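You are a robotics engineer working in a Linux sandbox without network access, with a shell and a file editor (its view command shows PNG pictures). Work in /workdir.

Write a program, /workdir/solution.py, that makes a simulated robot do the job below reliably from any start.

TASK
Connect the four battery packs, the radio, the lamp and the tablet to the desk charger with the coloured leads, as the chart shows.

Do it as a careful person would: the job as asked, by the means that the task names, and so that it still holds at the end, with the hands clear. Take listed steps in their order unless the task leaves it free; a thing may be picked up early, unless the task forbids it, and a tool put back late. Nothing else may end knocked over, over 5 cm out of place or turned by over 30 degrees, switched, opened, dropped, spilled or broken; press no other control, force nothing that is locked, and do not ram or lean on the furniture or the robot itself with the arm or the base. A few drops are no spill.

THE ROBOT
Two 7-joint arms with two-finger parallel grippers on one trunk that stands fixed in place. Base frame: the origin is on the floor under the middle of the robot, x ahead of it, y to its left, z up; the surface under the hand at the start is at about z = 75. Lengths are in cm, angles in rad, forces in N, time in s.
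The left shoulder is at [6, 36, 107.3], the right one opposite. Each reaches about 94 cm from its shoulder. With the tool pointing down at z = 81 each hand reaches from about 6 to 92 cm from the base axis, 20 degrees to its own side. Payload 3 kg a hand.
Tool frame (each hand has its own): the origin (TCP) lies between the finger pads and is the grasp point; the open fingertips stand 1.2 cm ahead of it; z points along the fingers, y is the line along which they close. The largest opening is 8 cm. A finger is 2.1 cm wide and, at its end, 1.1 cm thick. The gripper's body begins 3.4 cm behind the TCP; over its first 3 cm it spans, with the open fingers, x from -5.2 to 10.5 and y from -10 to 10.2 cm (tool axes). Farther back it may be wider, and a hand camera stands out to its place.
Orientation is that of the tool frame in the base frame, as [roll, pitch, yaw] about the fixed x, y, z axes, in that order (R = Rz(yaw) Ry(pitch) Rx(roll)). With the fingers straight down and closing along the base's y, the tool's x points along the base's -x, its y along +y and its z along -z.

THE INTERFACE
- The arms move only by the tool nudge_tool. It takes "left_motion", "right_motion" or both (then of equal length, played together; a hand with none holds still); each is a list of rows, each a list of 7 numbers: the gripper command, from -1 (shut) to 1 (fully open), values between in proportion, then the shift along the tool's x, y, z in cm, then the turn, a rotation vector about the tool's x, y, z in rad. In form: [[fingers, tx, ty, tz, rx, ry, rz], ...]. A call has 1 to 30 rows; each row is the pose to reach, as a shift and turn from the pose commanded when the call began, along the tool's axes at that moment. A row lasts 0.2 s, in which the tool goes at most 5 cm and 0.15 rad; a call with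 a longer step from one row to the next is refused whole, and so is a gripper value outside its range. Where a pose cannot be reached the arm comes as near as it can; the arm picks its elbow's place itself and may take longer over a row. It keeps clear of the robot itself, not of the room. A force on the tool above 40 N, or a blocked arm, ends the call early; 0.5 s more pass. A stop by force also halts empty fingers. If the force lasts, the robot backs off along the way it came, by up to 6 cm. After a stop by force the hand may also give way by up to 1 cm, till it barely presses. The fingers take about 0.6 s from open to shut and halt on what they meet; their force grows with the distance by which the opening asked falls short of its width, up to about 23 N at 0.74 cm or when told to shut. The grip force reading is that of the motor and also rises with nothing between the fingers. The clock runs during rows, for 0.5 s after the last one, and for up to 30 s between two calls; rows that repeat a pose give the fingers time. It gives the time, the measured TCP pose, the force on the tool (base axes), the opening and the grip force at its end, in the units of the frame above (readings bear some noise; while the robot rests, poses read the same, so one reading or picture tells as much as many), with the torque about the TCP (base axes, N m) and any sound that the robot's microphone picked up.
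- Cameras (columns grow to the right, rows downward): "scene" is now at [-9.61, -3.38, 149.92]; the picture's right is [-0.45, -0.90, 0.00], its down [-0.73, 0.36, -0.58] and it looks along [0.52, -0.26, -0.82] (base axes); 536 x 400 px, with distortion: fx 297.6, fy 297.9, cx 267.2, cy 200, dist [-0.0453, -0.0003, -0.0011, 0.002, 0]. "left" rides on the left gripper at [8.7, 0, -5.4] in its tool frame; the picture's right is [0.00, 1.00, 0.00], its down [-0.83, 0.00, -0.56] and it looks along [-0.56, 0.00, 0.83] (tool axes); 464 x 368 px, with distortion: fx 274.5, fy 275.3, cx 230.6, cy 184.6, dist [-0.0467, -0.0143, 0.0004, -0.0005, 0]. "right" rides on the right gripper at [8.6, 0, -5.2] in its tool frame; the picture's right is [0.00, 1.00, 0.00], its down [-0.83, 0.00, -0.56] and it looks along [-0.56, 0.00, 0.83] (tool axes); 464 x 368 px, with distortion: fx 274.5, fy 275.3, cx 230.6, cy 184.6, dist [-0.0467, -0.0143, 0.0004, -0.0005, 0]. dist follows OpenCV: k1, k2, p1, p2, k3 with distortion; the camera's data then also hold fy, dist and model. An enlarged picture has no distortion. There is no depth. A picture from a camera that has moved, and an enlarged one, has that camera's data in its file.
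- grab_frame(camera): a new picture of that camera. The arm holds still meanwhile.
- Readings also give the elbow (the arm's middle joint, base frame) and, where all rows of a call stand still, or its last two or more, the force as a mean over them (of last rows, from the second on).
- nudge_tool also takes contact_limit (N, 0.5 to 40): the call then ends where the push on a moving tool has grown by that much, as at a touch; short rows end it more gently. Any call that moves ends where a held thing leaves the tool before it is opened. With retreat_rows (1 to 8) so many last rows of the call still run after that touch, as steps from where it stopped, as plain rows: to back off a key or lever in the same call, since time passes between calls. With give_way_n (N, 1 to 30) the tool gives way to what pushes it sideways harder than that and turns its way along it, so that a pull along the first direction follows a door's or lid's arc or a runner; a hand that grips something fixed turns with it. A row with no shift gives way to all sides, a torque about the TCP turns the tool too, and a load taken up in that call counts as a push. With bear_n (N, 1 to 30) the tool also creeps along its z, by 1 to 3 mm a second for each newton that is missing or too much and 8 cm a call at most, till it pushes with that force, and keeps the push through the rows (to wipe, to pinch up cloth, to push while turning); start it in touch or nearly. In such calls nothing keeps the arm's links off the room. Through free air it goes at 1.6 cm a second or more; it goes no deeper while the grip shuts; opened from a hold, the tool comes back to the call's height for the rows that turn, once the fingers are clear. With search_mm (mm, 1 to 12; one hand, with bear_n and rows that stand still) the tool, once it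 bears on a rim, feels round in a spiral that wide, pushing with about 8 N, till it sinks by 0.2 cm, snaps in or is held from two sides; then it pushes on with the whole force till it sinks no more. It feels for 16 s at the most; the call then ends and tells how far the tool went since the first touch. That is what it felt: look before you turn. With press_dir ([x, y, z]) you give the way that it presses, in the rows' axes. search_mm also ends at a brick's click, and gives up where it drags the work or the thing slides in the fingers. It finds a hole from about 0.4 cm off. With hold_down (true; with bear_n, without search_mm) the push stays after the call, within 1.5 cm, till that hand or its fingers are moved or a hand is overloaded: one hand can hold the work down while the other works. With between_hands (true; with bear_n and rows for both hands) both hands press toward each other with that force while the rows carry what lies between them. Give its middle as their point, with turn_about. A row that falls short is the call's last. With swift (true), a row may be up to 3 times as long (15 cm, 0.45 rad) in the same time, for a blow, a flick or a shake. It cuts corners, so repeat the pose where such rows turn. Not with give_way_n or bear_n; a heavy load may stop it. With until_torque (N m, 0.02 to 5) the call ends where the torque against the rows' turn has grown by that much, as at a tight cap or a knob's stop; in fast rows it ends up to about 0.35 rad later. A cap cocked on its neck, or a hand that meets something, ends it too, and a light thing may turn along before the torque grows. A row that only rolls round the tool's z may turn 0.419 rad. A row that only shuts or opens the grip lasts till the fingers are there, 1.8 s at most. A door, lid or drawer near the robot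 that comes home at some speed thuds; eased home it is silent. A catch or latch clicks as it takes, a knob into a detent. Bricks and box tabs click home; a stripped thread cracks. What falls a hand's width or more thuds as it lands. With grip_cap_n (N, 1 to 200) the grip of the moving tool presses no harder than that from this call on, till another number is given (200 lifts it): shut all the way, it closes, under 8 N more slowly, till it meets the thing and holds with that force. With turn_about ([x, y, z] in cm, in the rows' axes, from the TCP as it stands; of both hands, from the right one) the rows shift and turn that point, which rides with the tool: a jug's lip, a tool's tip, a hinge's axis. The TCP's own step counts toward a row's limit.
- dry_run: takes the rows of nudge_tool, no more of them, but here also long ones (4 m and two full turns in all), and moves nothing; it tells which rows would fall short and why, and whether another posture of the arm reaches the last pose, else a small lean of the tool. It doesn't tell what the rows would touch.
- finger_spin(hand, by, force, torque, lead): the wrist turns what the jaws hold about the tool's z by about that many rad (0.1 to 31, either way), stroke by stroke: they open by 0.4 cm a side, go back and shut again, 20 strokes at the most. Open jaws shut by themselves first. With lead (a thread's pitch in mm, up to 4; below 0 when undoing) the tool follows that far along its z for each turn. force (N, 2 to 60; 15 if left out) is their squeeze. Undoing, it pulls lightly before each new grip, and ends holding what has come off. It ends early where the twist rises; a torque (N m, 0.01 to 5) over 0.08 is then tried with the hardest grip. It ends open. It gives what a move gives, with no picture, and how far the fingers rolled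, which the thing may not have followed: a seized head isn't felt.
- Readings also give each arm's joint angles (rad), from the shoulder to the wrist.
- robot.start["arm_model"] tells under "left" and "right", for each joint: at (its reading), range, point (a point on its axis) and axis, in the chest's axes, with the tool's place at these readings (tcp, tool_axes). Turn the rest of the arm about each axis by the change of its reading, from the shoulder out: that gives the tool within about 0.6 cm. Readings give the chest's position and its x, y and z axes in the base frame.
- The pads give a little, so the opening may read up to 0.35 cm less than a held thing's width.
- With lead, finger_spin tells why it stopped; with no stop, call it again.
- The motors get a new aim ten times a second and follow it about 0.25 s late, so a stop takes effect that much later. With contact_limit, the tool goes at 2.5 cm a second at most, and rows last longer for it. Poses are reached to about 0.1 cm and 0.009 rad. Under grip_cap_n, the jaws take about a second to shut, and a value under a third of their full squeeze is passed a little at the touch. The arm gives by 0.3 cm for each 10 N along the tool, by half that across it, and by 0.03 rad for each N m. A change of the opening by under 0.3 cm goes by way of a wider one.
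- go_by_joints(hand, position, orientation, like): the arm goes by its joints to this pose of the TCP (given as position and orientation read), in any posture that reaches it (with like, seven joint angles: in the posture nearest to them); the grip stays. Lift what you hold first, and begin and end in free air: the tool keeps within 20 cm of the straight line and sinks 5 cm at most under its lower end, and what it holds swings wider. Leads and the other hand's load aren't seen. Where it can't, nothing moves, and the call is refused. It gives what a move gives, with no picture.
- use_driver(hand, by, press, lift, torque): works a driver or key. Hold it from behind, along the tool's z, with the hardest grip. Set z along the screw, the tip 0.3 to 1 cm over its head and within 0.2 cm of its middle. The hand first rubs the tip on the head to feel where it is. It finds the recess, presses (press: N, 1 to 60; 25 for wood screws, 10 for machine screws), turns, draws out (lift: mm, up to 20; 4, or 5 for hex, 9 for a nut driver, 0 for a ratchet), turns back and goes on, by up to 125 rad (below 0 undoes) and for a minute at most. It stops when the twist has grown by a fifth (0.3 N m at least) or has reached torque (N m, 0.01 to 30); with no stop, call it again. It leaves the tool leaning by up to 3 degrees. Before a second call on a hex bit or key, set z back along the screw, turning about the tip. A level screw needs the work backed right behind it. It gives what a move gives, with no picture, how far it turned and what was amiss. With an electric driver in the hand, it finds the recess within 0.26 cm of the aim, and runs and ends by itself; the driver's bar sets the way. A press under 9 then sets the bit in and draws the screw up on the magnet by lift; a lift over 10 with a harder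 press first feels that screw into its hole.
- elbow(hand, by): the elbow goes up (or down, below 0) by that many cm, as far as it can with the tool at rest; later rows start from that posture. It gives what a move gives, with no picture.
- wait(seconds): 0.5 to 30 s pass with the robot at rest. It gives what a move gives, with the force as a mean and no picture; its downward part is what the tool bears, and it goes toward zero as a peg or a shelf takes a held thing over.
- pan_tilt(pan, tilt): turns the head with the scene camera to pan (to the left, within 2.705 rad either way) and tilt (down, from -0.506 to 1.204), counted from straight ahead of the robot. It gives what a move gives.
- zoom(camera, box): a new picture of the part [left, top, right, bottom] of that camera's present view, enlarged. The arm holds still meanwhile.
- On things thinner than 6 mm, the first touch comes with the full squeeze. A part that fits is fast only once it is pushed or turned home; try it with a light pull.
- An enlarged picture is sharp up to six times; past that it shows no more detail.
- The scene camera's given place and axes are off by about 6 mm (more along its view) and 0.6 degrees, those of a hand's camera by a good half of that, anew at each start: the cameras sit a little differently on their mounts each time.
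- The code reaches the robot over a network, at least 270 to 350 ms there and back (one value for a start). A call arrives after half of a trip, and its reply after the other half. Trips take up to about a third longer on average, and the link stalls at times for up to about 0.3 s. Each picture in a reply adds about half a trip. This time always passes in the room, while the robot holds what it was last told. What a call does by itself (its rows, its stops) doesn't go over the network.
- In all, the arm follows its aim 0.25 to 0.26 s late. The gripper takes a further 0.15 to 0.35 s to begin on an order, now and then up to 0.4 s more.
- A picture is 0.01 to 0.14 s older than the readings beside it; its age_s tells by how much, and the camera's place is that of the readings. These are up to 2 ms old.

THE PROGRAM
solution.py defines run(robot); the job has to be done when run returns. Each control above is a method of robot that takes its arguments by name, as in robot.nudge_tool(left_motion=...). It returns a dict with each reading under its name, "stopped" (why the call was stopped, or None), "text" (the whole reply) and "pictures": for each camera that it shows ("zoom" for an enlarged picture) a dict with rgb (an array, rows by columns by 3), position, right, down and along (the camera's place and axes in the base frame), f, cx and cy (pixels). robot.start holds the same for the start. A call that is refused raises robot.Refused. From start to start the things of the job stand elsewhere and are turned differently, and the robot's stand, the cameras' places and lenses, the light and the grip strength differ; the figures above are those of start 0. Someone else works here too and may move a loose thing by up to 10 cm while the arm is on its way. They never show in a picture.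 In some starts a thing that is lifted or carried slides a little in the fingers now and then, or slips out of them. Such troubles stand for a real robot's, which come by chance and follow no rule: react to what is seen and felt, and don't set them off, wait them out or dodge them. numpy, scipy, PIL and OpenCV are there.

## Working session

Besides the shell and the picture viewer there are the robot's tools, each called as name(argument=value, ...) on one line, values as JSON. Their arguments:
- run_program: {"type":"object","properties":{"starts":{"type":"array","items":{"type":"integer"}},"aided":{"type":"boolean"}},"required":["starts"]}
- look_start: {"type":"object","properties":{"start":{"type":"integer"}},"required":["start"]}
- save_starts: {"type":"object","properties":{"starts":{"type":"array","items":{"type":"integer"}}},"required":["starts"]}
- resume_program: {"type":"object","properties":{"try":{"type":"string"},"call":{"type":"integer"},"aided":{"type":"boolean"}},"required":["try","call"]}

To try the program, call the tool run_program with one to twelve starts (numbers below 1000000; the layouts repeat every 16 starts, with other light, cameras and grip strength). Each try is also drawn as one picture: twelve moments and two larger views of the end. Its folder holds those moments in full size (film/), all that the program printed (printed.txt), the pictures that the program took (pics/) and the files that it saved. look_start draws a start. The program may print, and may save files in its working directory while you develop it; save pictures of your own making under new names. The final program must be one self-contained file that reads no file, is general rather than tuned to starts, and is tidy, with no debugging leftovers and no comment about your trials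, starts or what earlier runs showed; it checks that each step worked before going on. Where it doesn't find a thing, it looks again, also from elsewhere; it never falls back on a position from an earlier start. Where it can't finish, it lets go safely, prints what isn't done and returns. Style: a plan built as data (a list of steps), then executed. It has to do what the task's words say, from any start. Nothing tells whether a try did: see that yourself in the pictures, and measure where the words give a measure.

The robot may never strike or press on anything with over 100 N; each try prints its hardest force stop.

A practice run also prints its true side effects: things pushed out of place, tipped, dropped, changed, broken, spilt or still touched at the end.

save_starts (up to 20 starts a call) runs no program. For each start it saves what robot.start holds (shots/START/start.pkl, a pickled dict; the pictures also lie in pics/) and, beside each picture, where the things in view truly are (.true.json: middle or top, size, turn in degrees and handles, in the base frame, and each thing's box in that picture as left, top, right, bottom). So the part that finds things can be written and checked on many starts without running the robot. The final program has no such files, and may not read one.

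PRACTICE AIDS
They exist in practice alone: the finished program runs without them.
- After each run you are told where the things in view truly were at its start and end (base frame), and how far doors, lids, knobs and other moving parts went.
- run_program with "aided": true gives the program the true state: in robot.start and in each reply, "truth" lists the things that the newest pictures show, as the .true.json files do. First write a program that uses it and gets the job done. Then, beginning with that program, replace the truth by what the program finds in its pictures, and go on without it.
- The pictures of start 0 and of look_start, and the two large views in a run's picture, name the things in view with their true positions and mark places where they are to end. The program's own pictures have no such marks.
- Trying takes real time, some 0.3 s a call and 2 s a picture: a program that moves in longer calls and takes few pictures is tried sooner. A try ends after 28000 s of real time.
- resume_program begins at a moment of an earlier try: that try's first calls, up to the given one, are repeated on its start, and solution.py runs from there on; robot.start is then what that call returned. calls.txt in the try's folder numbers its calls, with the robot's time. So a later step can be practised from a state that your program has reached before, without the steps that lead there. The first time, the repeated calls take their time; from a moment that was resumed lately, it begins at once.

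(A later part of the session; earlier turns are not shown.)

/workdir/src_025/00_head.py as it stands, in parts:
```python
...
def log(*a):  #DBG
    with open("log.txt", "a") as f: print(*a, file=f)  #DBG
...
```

run_program(starts=[129,131,132,136,139,143,128,130,133,142,137,138])

```text
start 129: the program ran to its end; ended at 2206 s after 933 calls; force stops 1, the hardest at 40 N; side effects: none; picture: runs/025_start129/film.png
truly, at the start (base frame, cm): yellow charging lead middle [43.0, 9.7, 75.2]; yellow barrel plug middle [55.3, 9.3, 75.5], turned -103.0 degrees; yellow barrel plug middle [54.2, 4.6, 75.5], turned -103.0 degrees; black charging lead middle [44.7, -13.6, 75.3]; black barrel plug middle [54.5, -6.2, 75.5], turned -63.0 degrees; black barrel plug middle [56.7, -10.5, 75.5], turned -63.0 degrees; red charging lead middle [33.1, -19.1, 75.3]; red barrel plug middle [45.1, -14.5, 75.5], turned -75.0 degrees; red barrel plug middle [44.5, -19.1, 75.6], turned -69.0 degrees; blue charging lead middle [41.2, -23.9, 75.3]; blue barrel plug middle [52.0, -20.5, 75.5], turned -86.0 degrees; blue barrel plug middle [54.2, -24.5, 75.5], turned -83.0 degrees; green charging lead middle [40.3, -37.5, 75.2]; green flat plug middle [52.5, -35.7, 75.4], turned -93.0 degrees; green small plug middle [52.1, -40.5, 75.4], turned -93.0 degrees; orange charging lead middle [35.2, -54.0, 75.2]
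truly, at the end (base frame, cm): yellow charging lead middle [44.8, -12.9, 76.9]; yellow barrel plug middle [55.3, -20.3, 78.6], turned -90.0 degrees; yellow barrel plug middle [55.3, -6.5, 78.6], turned -90.0 degrees; black charging lead middle [44.0, -6.0, 76.5]; black barrel plug middle [55.3, 0.3, 78.6], turned -90.0 degrees; black barrel plug middle [55.3, -14.5, 78.6], turned -90.0 degrees; red charging lead middle [44.4, -13.4, 76.8]; red barrel plug middle [55.3, -3.1, 78.6], turned -90.0 degrees; red barrel plug middle [55.3, -23.2, 78.5], turned -90.0 degrees; blue charging lead middle [46.4, -7.2, 76.9]; blue barrel plug middle [55.3, -17.4, 78.5], turned -90.0 degrees; blue barrel plug middle [55.3, 3.7, 78.6], turned -90.0 degrees; green charging lead middle [42.7, -41.9, 77.2]; green flat plug middle [55.3, -32.9, 78.6], turned 91.0 degrees; green small plug middle [43.3, -55.7, 75.8], turned 44.0 degrees; orange charging lead middle [45.0, -39.3, 76.6]
tablet: the fingers don't hold it alone
tablet: its cable is out of the hand's reach
tablet: its cable is out of the hand's reach

start 131: the program ran to its end; ended at 1354 s after 543 calls; force stops 0; side effects: none; picture: runs/025_start131/film.png
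truly, at the start (base frame, cm): yellow charging lead middle [44.7, 19.8, 75.4]; yellow barrel plug middle [56.9, 20.3, 75.5], turned -96.0 degrees; yellow barrel plug middle [56.4, 15.7, 75.5], turned -105.0 degrees; black charging lead middle [44.4, 14.1, 75.2]; black barrel plug middle [55.2, 8.5, 75.5], turned -122.0 degrees; black barrel plug middle [52.4, 4.6, 75.5], turned -126.0 degrees; red charging lead middle [40.2, 0.7, 75.2]; red barrel plug middle [52.5, -0.3, 75.5], turned -106.0 degrees; red barrel plug middle [51.2, -4.9, 75.5], turned -106.0 degrees; blue charging lead middle [45.3, -9.3, 75.2]; blue barrel plug middle [57.6, -10.0, 75.5], turned -105.0 degrees; blue barrel plug middle [56.4, -14.7, 75.5], turned -105.0 degrees; green charging lead middle [36.0, -24.9, 75.3]; green flat plug middle [46.5, -19.0, 75.4], turned -68.0 degrees; green small plug middle [48.2, -23.4, 75.4], turned -72.0 degrees; orange charging lead middle [37.5, -30.3, 75.2]
truly, at the end (base frame, cm): yellow charging lead middle [49.9, 2.1, 76.6]; yellow barrel plug middle [60.3, -5.3, 78.5], turned -90.0 degrees; yellow barrel plug middle [60.3, 8.5, 78.5], turned -90.0 degrees; black charging lead middle [49.2, 8.9, 76.3]; black barrel plug middle [60.3, 15.3, 78.6], turned -90.0 degrees; black barrel plug middle [60.3, 0.5, 78.5], turned -90.0 degrees; red charging lead middle [49.5, 1.3, 76.5]; red barrel plug middle [60.3, 11.9, 78.5], turned -90.0 degrees; red barrel plug middle [60.3, -8.2, 78.6], turned -89.0 degrees; blue charging lead middle [51.4, 8.1, 77.2]; blue barrel plug middle [60.3, -2.4, 78.6], turned -90.0 degrees; blue barrel plug middle [60.3, 18.7, 78.6], turned -90.0 degrees; green charging lead middle [50.8, -31.1, 76.8]; green flat plug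 middle [60.3, -17.9, 78.6], turned -89.0 degrees; green small plug middle [60.1, -45.5, 78.6], turned -97.0 degrees; orange charging lead middle [50.1, -24.4, 76.5]
All leads are connected.

start 132: the program ran to its end; ended at 1355 s after 546 calls; force stops 0; side effects: none; picture: runs/025_start132/film.png
truly, at the start (base frame, cm): yellow charging lead middle [48.3, -2.7, 75.2]; yellow barrel plug middle [60.3, 0.4, 75.5], turned -86.0 degrees; yellow barrel plug middle [60.6, -4.4, 75.5], turned -86.0 degrees; black charging lead middle [50.5, -10.8, 75.2]; black barrel plug middle [62.7, -9.7, 75.5], turned -96.0 degrees; black barrel plug middle [62.2, -14.5, 75.5], turned -96.0 degrees; red charging lead middle [50.4, -20.7, 75.2]; red barrel plug middle [62.6, -21.7, 75.5], turned -106.0 degrees; red barrel plug middle [61.3, -26.3, 75.5], turned -106.0 degrees; blue charging lead middle [48.4, -29.2, 75.2]; blue barrel plug middle [61.0, -30.0, 75.5], turned -95.0 degrees; blue barrel plug middle [59.3, -33.6, 75.5], turned -102.0 degrees; green charging lead middle [51.3, -38.4, 75.2]; green flat plug middle [63.5, -40.7, 75.4], turned -107.0 degrees; green small plug middle [61.5, -44.9, 75.4], turned -113.0 degrees; orange charging lead middle [45.8, -57.5, 75.4]
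truly, at the end (base frame, cm): yellow charging lead middle [59.9, -18.3, 76.9]; yellow barrel plug middle [70.3, -25.3, 78.6], turned -90.0 degrees; yellow barrel plug middle [70.3, -11.5, 78.6], turned -90.0 degrees; black charging lead middle [58.9, -12.3, 76.4]; black barrel plug middle [70.3, -4.7, 78.6], turned -89.0 degrees; black barrel plug middle [70.3, -19.5, 78.6], turned -90.0 degrees; red charging lead middle [59.5, -18.6, 76.6]; red barrel plug middle [70.3, -8.1, 78.5], turned -90.0 degrees; red barrel plug middle [70.3, -28.2, 78.6], turned -89.0 degrees; blue charging lead middle [61.3, -11.9, 77.1]; blue barrel plug middle [70.3, -22.4, 78.6], turned -90.0 degrees; blue barrel plug middle [70.3, -1.3, 78.6], turned -89.0 degrees; green charging lead middle [60.8, -51.2, 76.4]; green flat plug middle [70.3, -37.9, 78.6], turned -88.0 degrees; green small plug middle [70.1, -65.5, 78.6], turned -97.0 degrees; orange charging lead middle [61.0, -43.5, 76.6]
All leads are connected.

start 136: the program ran to its end; ended at 1752 s after 795 calls; force stops 0; side effects: none; picture: runs/025_start136/film.png
truly, at the start (base frame, cm): yellow charging lead middle [45.0, 11.6, 75.3]; yellow barrel plug middle [56.6, 15.7, 75.5], turned -82.0 degrees; yellow barrel plug middle [57.3, 11.0, 75.6], turned -82.0 degrees; black charging lead middle [40.8, -6.2, 74.9]; black barrel plug middle [53.5, -3.3, 75.5], turned -87.0 degrees; black barrel plug middle [52.1, -9.6, 75.6], turned -89.0 degrees; red charging lead middle [54.6, 7.0, 75.2]; red barrel plug middle [66.4, 3.5, 75.5], turned -118.0 degrees; red barrel plug middle [64.1, -0.8, 75.5], turned -118.0 degrees; blue charging lead middle [51.9, -9.0, 75.2]; blue barrel plug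 middle [64.0, -8.4, 75.5], turned -101.0 degrees; blue barrel plug middle [63.7, -13.4, 75.5], turned -96.0 degrees; green charging lead middle [51.9, -22.8, 75.3]; green flat plug middle [62.9, -19.6, 75.4], turned -97.0 degrees; green small plug middle [64.8, -24.5, 75.4], turned -87.0 degrees; orange charging lead middle [44.6, -24.9, 75.2]
truly, at the end (base frame, cm): yellow charging lead middle [59.0, 2.7, 76.5]; yellow barrel plug middle [70.3, 8.5, 78.6], turned -90.0 degrees; yellow barrel plug middle [70.3, -5.3, 78.6], turned -90.0 degrees; black charging lead middle [60.5, -3.3, 77.2]; black barrel plug middle [70.3, 0.5, 78.6], turned -89.0 degrees; black barrel plug middle [68.8, 3.1, 76.7], turned 12.0 degrees; red charging lead middle [59.5, 1.8, 76.4]; red barrel plug middle [70.3, 11.9, 78.5], turned -90.0 degrees; red barrel plug middle [70.3, -8.2, 78.6], turned -90.0 degrees; blue charging lead middle [61.5, 7.7, 77.6]; blue barrel plug middle [70.3, -2.4, 78.6], turned -90.0 degrees; blue barrel plug middle [70.3, 18.7, 78.6], turned -90.0 degrees; green charging lead middle [60.9, -31.3, 76.5]; green flat plug middle [70.3, -17.9, 78.6], turned -90.0 degrees; green small plug middle [70.1, -45.5, 78.6], turned -96.0 degrees; orange charging lead middle [60.2, -24.4, 76.6]
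pack 2: its cable is out of the hand's reach
pack 2: its cable is out of the hand's reach
pack 2: its cable is out of the hand's reach
pack 2: its cable is out of the hand's reach
pack 2: its cable is out of the hand's reach
pack 2: its cable is out of the hand's reach
pack 2: its cable is out of the hand's reach
pack 2: its cable is out of the hand's reach
pack 2: its cable is out of the hand's reach
Not connected: pack 2

start 139: the program ran to its end; ended at 1617 s after 648 calls; force stops 0; side effects: none; picture: runs/025_start139/film.png
truly, at the start (base frame, cm): yellow charging lead middle [43.7, -6.4, 75.2]; yellow barrel plug middle [54.4, -0.4, 75.5], turned -72.0 degrees; yellow barrel plug middle [55.9, -4.9, 75.5], turned -72.0 degrees; black charging lead middle [45.5, -18.4, 75.2]; black barrel plug middle [56.3, -12.4, 75.5], turned -72.0 degrees; black barrel plug middle [57.8, -16.9, 75.5], turned -72.0 degrees; red charging lead middle [43.3, -30.5, 75.2]; red barrel plug middle [52.5, -22.2, 75.5], turned -59.0 degrees; red barrel plug middle [54.6, -26.4, 75.5], turned -66.0 degrees; blue charging lead middle [45.6, -37.3, 75.2]; blue barrel plug middle [56.6, -31.8, 75.5], turned -73.0 degrees; blue barrel plug middle [57.9, -36.5, 75.5], turned -80.0 degrees; green charging lead middle [44.9, -44.1, 75.2]; green flat plug middle [56.6, -40.2, 75.4], turned -83.0 degrees; green small plug middle [57.1, -45.0, 75.4], turned -83.0 degrees; orange charging lead middle [46.6, -57.3, 75.2]
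truly, at the end (base frame, cm): yellow charging lead middle [49.7, -18.0, 76.8]; yellow barrel plug middle [60.3, -25.3, 78.5], turned -90.0 degrees; yellow barrel plug middle [60.3, -11.5, 78.5], turned -90.0 degrees; black charging lead middle [49.0, -10.9, 76.5]; black barrel plug middle [60.3, -4.7, 78.6], turned -90.0 degrees; black barrel plug middle [60.3, -19.5, 78.5], turned -90.0 degrees; red charging lead middle [50.3, -20.6, 76.5]; red barrel plug middle [60.3, -8.1, 78.6], turned -90.0 degrees; red barrel plug middle [60.3, -28.2, 78.5], turned -90.0 degrees; blue charging lead middle [51.4, -12.2, 76.9]; blue barrel plug middle [60.3, -22.4, 78.6], turned -90.0 degrees; blue barrel plug middle [60.3, -1.3, 78.6], turned -90.0 degrees; green charging lead middle [50.8, -52.3, 76.7]; green flat plug middle [60.3, -37.9, 78.5], turned -90.0 degrees; green small plug middle [60.1, -65.5, 78.6], turned -96.0 degrees; orange charging lead middle [50.2, -44.4, 76.5]
port C: the arm can't get there clear of the wall and of itself
All leads are connected.

start 143: the program ran to its end; ended at 1291 s after 529 calls; force stops 0; side effects: none; picture: runs/025_start143/film.png
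truly, at the start (base frame, cm): yellow charging lead middle [50.8, 4.6, 75.2]; yellow barrel plug middle [63.0, 6.4, 75.5], turned -92.0 degrees; yellow barrel plug middle [62.8, 1.6, 75.5], turned -92.0 degrees; black charging lead middle [47.0, -8.7, 75.4]; black barrel plug middle [57.9, -2.8, 75.6], turned -70.0 degrees; black barrel plug middle [59.1, -7.2, 75.6], turned -71.0 degrees; red charging lead middle [52.8, -8.5, 75.2]; red barrel plug middle [64.2, -13.2, 75.5], turned -125.0 degrees; red barrel plug middle [61.5, -17.1, 75.5], turned -123.0 degrees; blue charging lead middle [47.7, -24.4, 75.2]; blue barrel plug middle [59.6, -21.3, 75.5], turned -86.0 degrees; blue barrel plug middle [59.9, -26.1, 75.5], turned -86.0 degrees; green charging lead middle [44.4, -33.8, 75.3]; green flat plug middle [56.9, -33.6, 75.4], turned -96.0 degrees; green small plug middle [55.4, -38.2, 75.5], turned -101.0 degrees; orange charging lead middle [51.9, -33.5, 75.4]
truly, at the end (base frame, cm): yellow charging lead middle [55.0, -6.3, 77.4]; yellow barrel plug middle [65.3, -15.3, 78.6], turned -90.0 degrees; yellow barrel plug middle [65.3, -1.5, 78.5], turned -90.0 degrees; black charging lead middle [54.3, -3.3, 76.6]; black barrel plug middle [65.2, 5.2, 78.6], turned -87.0 degrees; black barrel plug middle [65.3, -9.5, 78.6], turned -90.0 degrees; red charging lead middle [57.0, -6.5, 77.4]; red barrel plug middle [65.3, 1.9, 78.5], turned -90.0 degrees; red barrel plug middle [65.3, -18.2, 78.6], turned -90.0 degrees; blue charging lead middle [55.2, -2.7, 77.9]; blue barrel plug middle [65.3, -12.4, 78.6], turned -90.0 degrees; blue barrel plug middle [65.3, 8.7, 78.5], turned -90.0 degrees; green charging lead middle [55.9, -41.2, 76.6]; green flat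 plug middle [65.3, -27.9, 78.5], turned -89.0 degrees; green small plug middle [65.1, -55.5, 78.6], turned -97.0 degrees; orange charging lead middle [55.2, -34.0, 76.5]
All leads are connected.

start 128: the program ran to its end; ended at 2207 s after 882 calls; force stops 0; side effects: cs orange lead a is still touched; picture: runs/025_start128/film.png
truly, at the start (base frame, cm): yellow charging lead middle [34.5, 1.0, 75.2]; yellow barrel plug middle [46.7, 2.2, 75.5], turned -95.0 degrees; yellow barrel plug middle [46.3, -2.6, 75.5], turned -95.0 degrees; black charging lead middle [41.4, -8.7, 75.2]; black barrel plug middle [52.7, -3.7, 75.5], turned -77.0 degrees; black barrel plug middle [53.8, -8.4, 75.5], turned -77.0 degrees; red charging lead middle [37.9, -17.7, 75.2]; red barrel plug middle [49.4, -13.0, 75.5], turned -79.0 degrees; red barrel plug middle [50.1, -17.8, 75.5], turned -80.0 degrees; blue charging lead middle [32.5, -24.7, 75.3]; blue barrel plug middle [44.0, -26.0, 75.5], turned -111.0 degrees; blue barrel plug middle [44.0, -30.7, 75.5], turned -111.0 degrees; green charging lead middle [41.9, -33.6, 75.2]; green flat plug middle [54.1, -35.8, 75.4], turned -111.0 degrees; green small plug middle [52.2, -40.2, 75.4], turned -112.0 degrees; orange charging lead middle [33.3, -44.0, 75.2]
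truly, at the end (base frame, cm): yellow charging lead middle [46.9, -15.5, 77.2]; yellow barrel plug middle [55.3, -20.3, 78.6], turned -90.0 degrees; yellow barrel plug middle [55.3, -6.5, 78.6], turned -89.0 degrees; black charging lead middle [47.6, -12.7, 77.1]; black barrel plug middle [55.3, -14.5, 78.5], turned 90.0 degrees; black barrel plug middle [55.3, 0.3, 78.6], turned 90.0 degrees; red charging lead middle [44.5, -13.4, 76.2]; red barrel plug middle [55.2, -3.1, 78.6], turned -89.0 degrees; red barrel plug middle [55.3, -23.2, 78.6], turned -90.0 degrees; blue charging lead middle [46.4, -7.0, 77.2]; blue barrel plug middle [55.3, -17.4, 78.6], turned -90.0 degrees; blue barrel plug middle [55.3, 3.7, 78.6], turned -90.0 degrees; green charging lead middle [45.9, -46.4, 76.5]; green flat plug middle [55.3, -32.9, 78.5], turned -89.0 degrees; orange charging lead middle [40.8, -40.7, 78.3]; orange flat plug middle [44.0, -27.0, 81.5], turned -90.0 degrees
pack 2: its cable is out of the hand's reach
port 1: the lead or the hand caught on something

start 130: the program ran to its end; ended at 1251 s after 495 calls; force stops 0; side effects: none; picture: runs/025_start130/film.png
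truly, at the start (base frame, cm): yellow charging lead middle [48.9, 5.9, 75.2]; yellow barrel plug middle [60.7, 9.4, 75.5], turned -85.0 degrees; yellow barrel plug middle [61.1, 4.6, 75.5], turned -85.0 degrees; black charging lead middle [56.6, 0.9, 75.2]; black barrel plug middle [69.1, 2.8, 75.5], turned -106.0 degrees; black barrel plug middle [67.8, -1.9, 75.5], turned -106.0 degrees; red charging lead middle [57.1, -18.4, 75.2]; red barrel plug middle [66.8, -10.9, 75.5], turned -64.0 degrees; red barrel plug middle [69.0, -15.2, 75.5], turned -64.0 degrees; blue charging lead middle [56.5, -33.5, 75.6]; blue barrel plug middle [66.7, -26.7, 75.5], turned -72.0 degrees; blue barrel plug middle [68.2, -31.3, 75.5], turned -72.0 degrees; green charging lead middle [50.0, -29.6, 75.2]; green flat plug middle [61.7, -33.3, 75.4], turned -118.0 degrees; green small plug middle [59.3, -37.4, 75.4], turned -118.0 degrees; orange charging lead middle [45.2, -42.3, 75.2]
truly, at the end (base frame, cm): yellow charging lead middle [60.0, -8.2, 76.8]; yellow barrel plug middle [70.3, -15.3, 78.6], turned -90.0 degrees; yellow barrel plug middle [70.3, -1.5, 78.6], turned -90.0 degrees; black charging lead middle [59.0, -3.1, 76.5]; black barrel plug middle [70.3, 5.3, 78.5], turned -90.0 degrees; black barrel plug middle [70.3, -9.5, 78.6], turned -90.0 degrees; red charging lead middle [59.6, -8.7, 76.6]; red barrel plug middle [70.3, 1.9, 78.6], turned -90.0 degrees; red barrel plug middle [70.3, -18.2, 78.5], turned -90.0 degrees; blue charging lead middle [60.2, -3.1, 78.3]; blue barrel plug middle [70.3, -12.4, 78.6], turned -90.0 degrees; blue barrel plug middle [70.3, 8.7, 78.6], turned -90.0 degrees; green charging lead middle [60.9, -41.9, 76.6]; green flat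 plug middle [70.3, -27.9, 78.5], turned -90.0 degrees; green small plug middle [70.1, -55.5, 78.6], turned -98.0 degrees; orange charging lead middle [60.2, -34.4, 76.4]
All leads are connected.

start 133: the program ran to its end; ended at 1411 s after 551 calls; force stops 0; side effects: none; picture: runs/025_start133/film.png
truly, at the start (base frame, cm): yellow charging lead middle [33.9, -7.7, 75.2]; yellow barrel plug middle [46.2, -8.1, 75.6], turned -106.0 degrees; yellow barrel plug middle [45.0, -13.0, 75.6], turned -99.0 degrees; black charging lead middle [47.1, -8.5, 75.2]; black barrel plug middle [58.5, -3.6, 75.5], turned -78.0 degrees; black barrel plug middle [59.4, -8.3, 75.5], turned -78.0 degrees; red charging lead middle [45.7, -16.5, 75.2]; red barrel plug middle [57.7, -13.8, 75.5], turned -89.0 degrees; red barrel plug middle [57.8, -18.6, 75.5], turned -89.0 degrees; blue charging lead middle [40.7, -25.0, 75.2]; blue barrel plug middle [52.4, -28.8, 75.5], turned -120.0 degrees; blue barrel plug middle [50.0, -33.0, 75.5], turned -120.0 degrees; green charging lead middle [41.6, -48.5, 75.2]; green flat plug middle [52.2, -42.2, 75.4], turned -70.0 degrees; green small plug middle [53.7, -46.7, 75.4], turned -70.0 degrees; orange charging lead middle [46.1, -56.1, 75.2]
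truly, at the end (base frame, cm): yellow charging lead middle [50.3, -19.5, 76.9]; yellow barrel plug middle [60.3, -25.3, 78.5], turned -90.0 degrees; yellow barrel plug middle [60.3, -11.5, 78.5], turned -89.0 degrees; black charging lead middle [48.9, -11.9, 76.6]; black barrel plug middle [60.3, -4.7, 78.6], turned -90.0 degrees; black barrel plug middle [60.3, -19.5, 78.6], turned -90.0 degrees; red charging lead middle [49.5, -18.2, 76.3]; red barrel plug middle [60.3, -8.1, 78.6], turned -90.0 degrees; red barrel plug middle [60.3, -28.2, 78.5], turned -90.0 degrees; blue charging lead middle [51.2, -11.9, 77.3]; blue barrel plug middle [60.3, -22.4, 78.6], turned -90.0 degrees; blue barrel plug middle [60.3, -1.3, 78.6], turned -90.0 degrees; green charging lead middle [51.0, -50.7, 76.9]; green flat plug middle [60.2, -37.7, 78.6], turned -94.0 degrees; green small plug middle [60.1, -65.5, 78.6], turned -97.0 degrees; orange charging lead middle [50.2, -44.4, 76.5]
All leads are connected.

start 142: the program ran to its end; ended at 1407 s after 561 calls; force stops 0; side effects: none; picture: runs/025_start142/film.png
truly, at the start (base frame, cm): yellow charging lead middle [29.6, 4.8, 75.2]; yellow barrel plug middle [39.1, 11.1, 75.5], turned -69.0 degrees; yellow barrel plug middle [42.1, 8.2, 75.5], turned -73.0 degrees; black charging lead middle [31.9, -0.7, 76.4]; black barrel plug middle [43.7, 2.8, 75.7], turned -73.0 degrees; black barrel plug middle [43.9, -2.0, 75.5], turned -100.0 degrees; red charging lead middle [41.8, -0.8, 75.2]; red barrel plug middle [53.2, 3.5, 75.5], turned -80.0 degrees; red barrel plug middle [54.1, -1.2, 75.5], turned -80.0 degrees; blue charging lead middle [38.6, -17.9, 75.2]; blue barrel plug middle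 [50.6, -15.0, 75.5], turned -87.0 degrees; blue barrel plug middle [50.8, -19.7, 75.5], turned -87.0 degrees; green charging lead middle [39.1, -27.9, 75.2]; green flat plug middle [50.9, -24.6, 75.4], turned -86.0 degrees; green small plug middle [51.1, -29.4, 75.4], turned -86.0 degrees; orange charging lead middle [31.2, -36.0, 75.2]
truly, at the end (base frame, cm): yellow charging lead middle [44.9, -3.7, 77.0]; yellow barrel plug middle [55.3, -10.3, 78.5], turned -90.0 degrees; yellow barrel plug middle [55.3, 3.5, 78.6], turned -90.0 degrees; black charging lead middle [43.9, 2.5, 76.5]; black barrel plug middle [55.3, 10.3, 78.6], turned -90.0 degrees; black barrel plug middle [55.3, -4.4, 78.5], turned -91.0 degrees; red charging lead middle [44.4, -2.9, 76.4]; red barrel plug middle [55.3, 6.9, 78.5], turned -90.0 degrees; red barrel plug middle [55.3, -13.2, 78.5], turned -90.0 degrees; blue charging lead middle [46.6, 3.2, 77.6]; blue barrel plug middle [55.3, -7.4, 78.6], turned -57.0 degrees; blue barrel plug middle [55.3, 13.7, 78.5], turned 6.0 degrees; green charging lead middle [45.8, -36.5, 76.5]; green flat plug middle [55.2, -23.0, 78.6], turned -86.0 degrees; green small plug middle [55.1, -50.5, 78.6], turned -96.0 degrees; orange charging lead middle [45.1, -29.3, 76.6]
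All leads are connected.

start 137: the program ran to its end; ended at 1367 s after 544 calls; force stops 0; side effects: none; picture: runs/025_start137/film.png
truly, at the start (base frame, cm): yellow charging lead middle [37.3, -2.3, 75.2]; yellow barrel plug middle [49.3, 0.3, 75.5], turned -89.0 degrees; yellow barrel plug middle [49.4, -4.5, 75.5], turned -89.0 degrees; black charging lead middle [46.1, -8.2, 75.2]; black barrel plug middle [58.2, -6.0, 75.5], turned -91.0 degrees; black barrel plug middle [58.2, -10.8, 75.5], turned -91.0 degrees; red charging lead middle [45.6, -16.2, 75.2]; red barrel plug middle [57.9, -16.5, 75.5], turned -103.0 degrees; red barrel plug middle [56.9, -21.2, 75.5], turned -103.0 degrees; blue charging lead middle [45.6, -31.0, 75.2]; blue barrel plug middle [56.5, -25.3, 75.5], turned -74.0 degrees; blue barrel plug middle [57.8, -29.9, 75.5], turned -74.0 degrees; green charging lead middle [45.9, -46.1, 75.4]; green flat plug middle [56.5, -39.8, 75.5], turned -69.0 degrees; green small plug middle [57.6, -43.6, 75.5], turned -74.0 degrees; orange charging lead middle [46.1, -46.2, 75.4]
truly, at the end (base frame, cm): yellow charging lead middle [49.8, -18.3, 76.9]; yellow barrel plug middle [60.3, -25.3, 78.5], turned -90.0 degrees; yellow barrel plug middle [60.3, -11.5, 78.5], turned -90.0 degrees; black charging lead middle [49.0, -11.0, 76.6]; black barrel plug middle [60.3, -4.7, 78.6], turned -90.0 degrees; black barrel plug middle [60.3, -19.5, 78.6], turned -91.0 degrees; red charging lead middle [49.4, -18.4, 76.7]; red barrel plug middle [60.3, -8.1, 78.5], turned -90.0 degrees; red barrel plug middle [60.3, -28.2, 78.5], turned -90.0 degrees; blue charging lead middle [51.5, -12.3, 76.9]; blue barrel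 plug middle [60.3, -22.4, 78.6], turned -90.0 degrees; blue barrel plug middle [60.3, -1.3, 78.6], turned -90.0 degrees; green charging lead middle [50.9, -51.4, 76.6]; green flat plug middle [60.3, -37.9, 78.5], turned -89.0 degrees; green small plug middle [60.1, -65.5, 78.6], turned -97.0 degrees; orange charging lead middle [50.1, -44.6, 76.5]
All leads are connected.

start 138: the program ran to its end; ended at 1238 s after 499 calls; force stops 0; side effects: none; picture: runs/025_start138/film.png
truly, at the start (base frame, cm): yellow charging lead middle [48.3, 24.4, 75.2]; yellow barrel plug middle [60.3, 21.8, 75.5], turned -113.0 degrees; yellow barrel plug middle [58.4, 17.4, 75.5], turned -113.0 degrees; black charging lead middle [44.7, 3.1, 75.3]; black barrel plug middle [53.6, 12.1, 75.5], turned -54.0 degrees; black barrel plug middle [56.0, 7.4, 75.5], turned -57.0 degrees; red charging lead middle [41.3, 1.0, 75.5]; red barrel plug middle [52.7, -2.1, 75.6], turned -103.0 degrees; red barrel plug middle [52.9, 4.0, 75.6], turned -67.0 degrees; blue charging lead middle [46.9, -18.4, 75.2]; blue barrel plug middle [59.2, -19.1, 75.5], turned -105.0 degrees; blue barrel plug middle [58.0, -23.8, 75.5], turned -105.0 degrees; green charging lead middle [38.8, -18.4, 75.3]; green flat plug middle [51.1, -19.3, 75.4], turned -105.0 degrees; green small plug middle [49.6, -23.9, 75.4], turned -105.0 degrees; orange charging lead middle [47.4, -39.3, 75.2]
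truly, at the end (base frame, cm): yellow charging lead middle [49.9, 1.6, 76.9]; yellow barrel plug middle [60.3, -5.3, 78.6], turned -89.0 degrees; yellow barrel plug middle [60.3, 8.5, 78.6], turned -90.0 degrees; black charging lead middle [51.4, 5.6, 77.2]; black barrel plug middle [60.3, 15.3, 78.5], turned -90.0 degrees; black barrel plug middle [60.3, 0.5, 78.5], turned -90.0 degrees; red charging lead middle [51.5, 1.4, 76.6]; red barrel plug middle [60.3, -8.2, 78.6], turned -90.0 degrees; red barrel plug middle [60.3, 11.9, 78.6], turned -90.0 degrees; blue charging lead middle [50.0, 7.1, 77.7]; blue barrel plug middle [60.3, -2.4, 78.6], turned -90.0 degrees; blue barrel plug middle [60.3, 18.7, 78.6], turned -90.0 degrees; green charging lead middle [50.8, -31.2, 76.7]; green flat plug middle [60.3, -17.9, 78.5], turned -90.0 degrees; green small plug middle [60.1, -45.5, 78.6], turned -96.0 degrees; orange charging lead middle [50.1, -24.3, 76.5]
All leads are connected.
```

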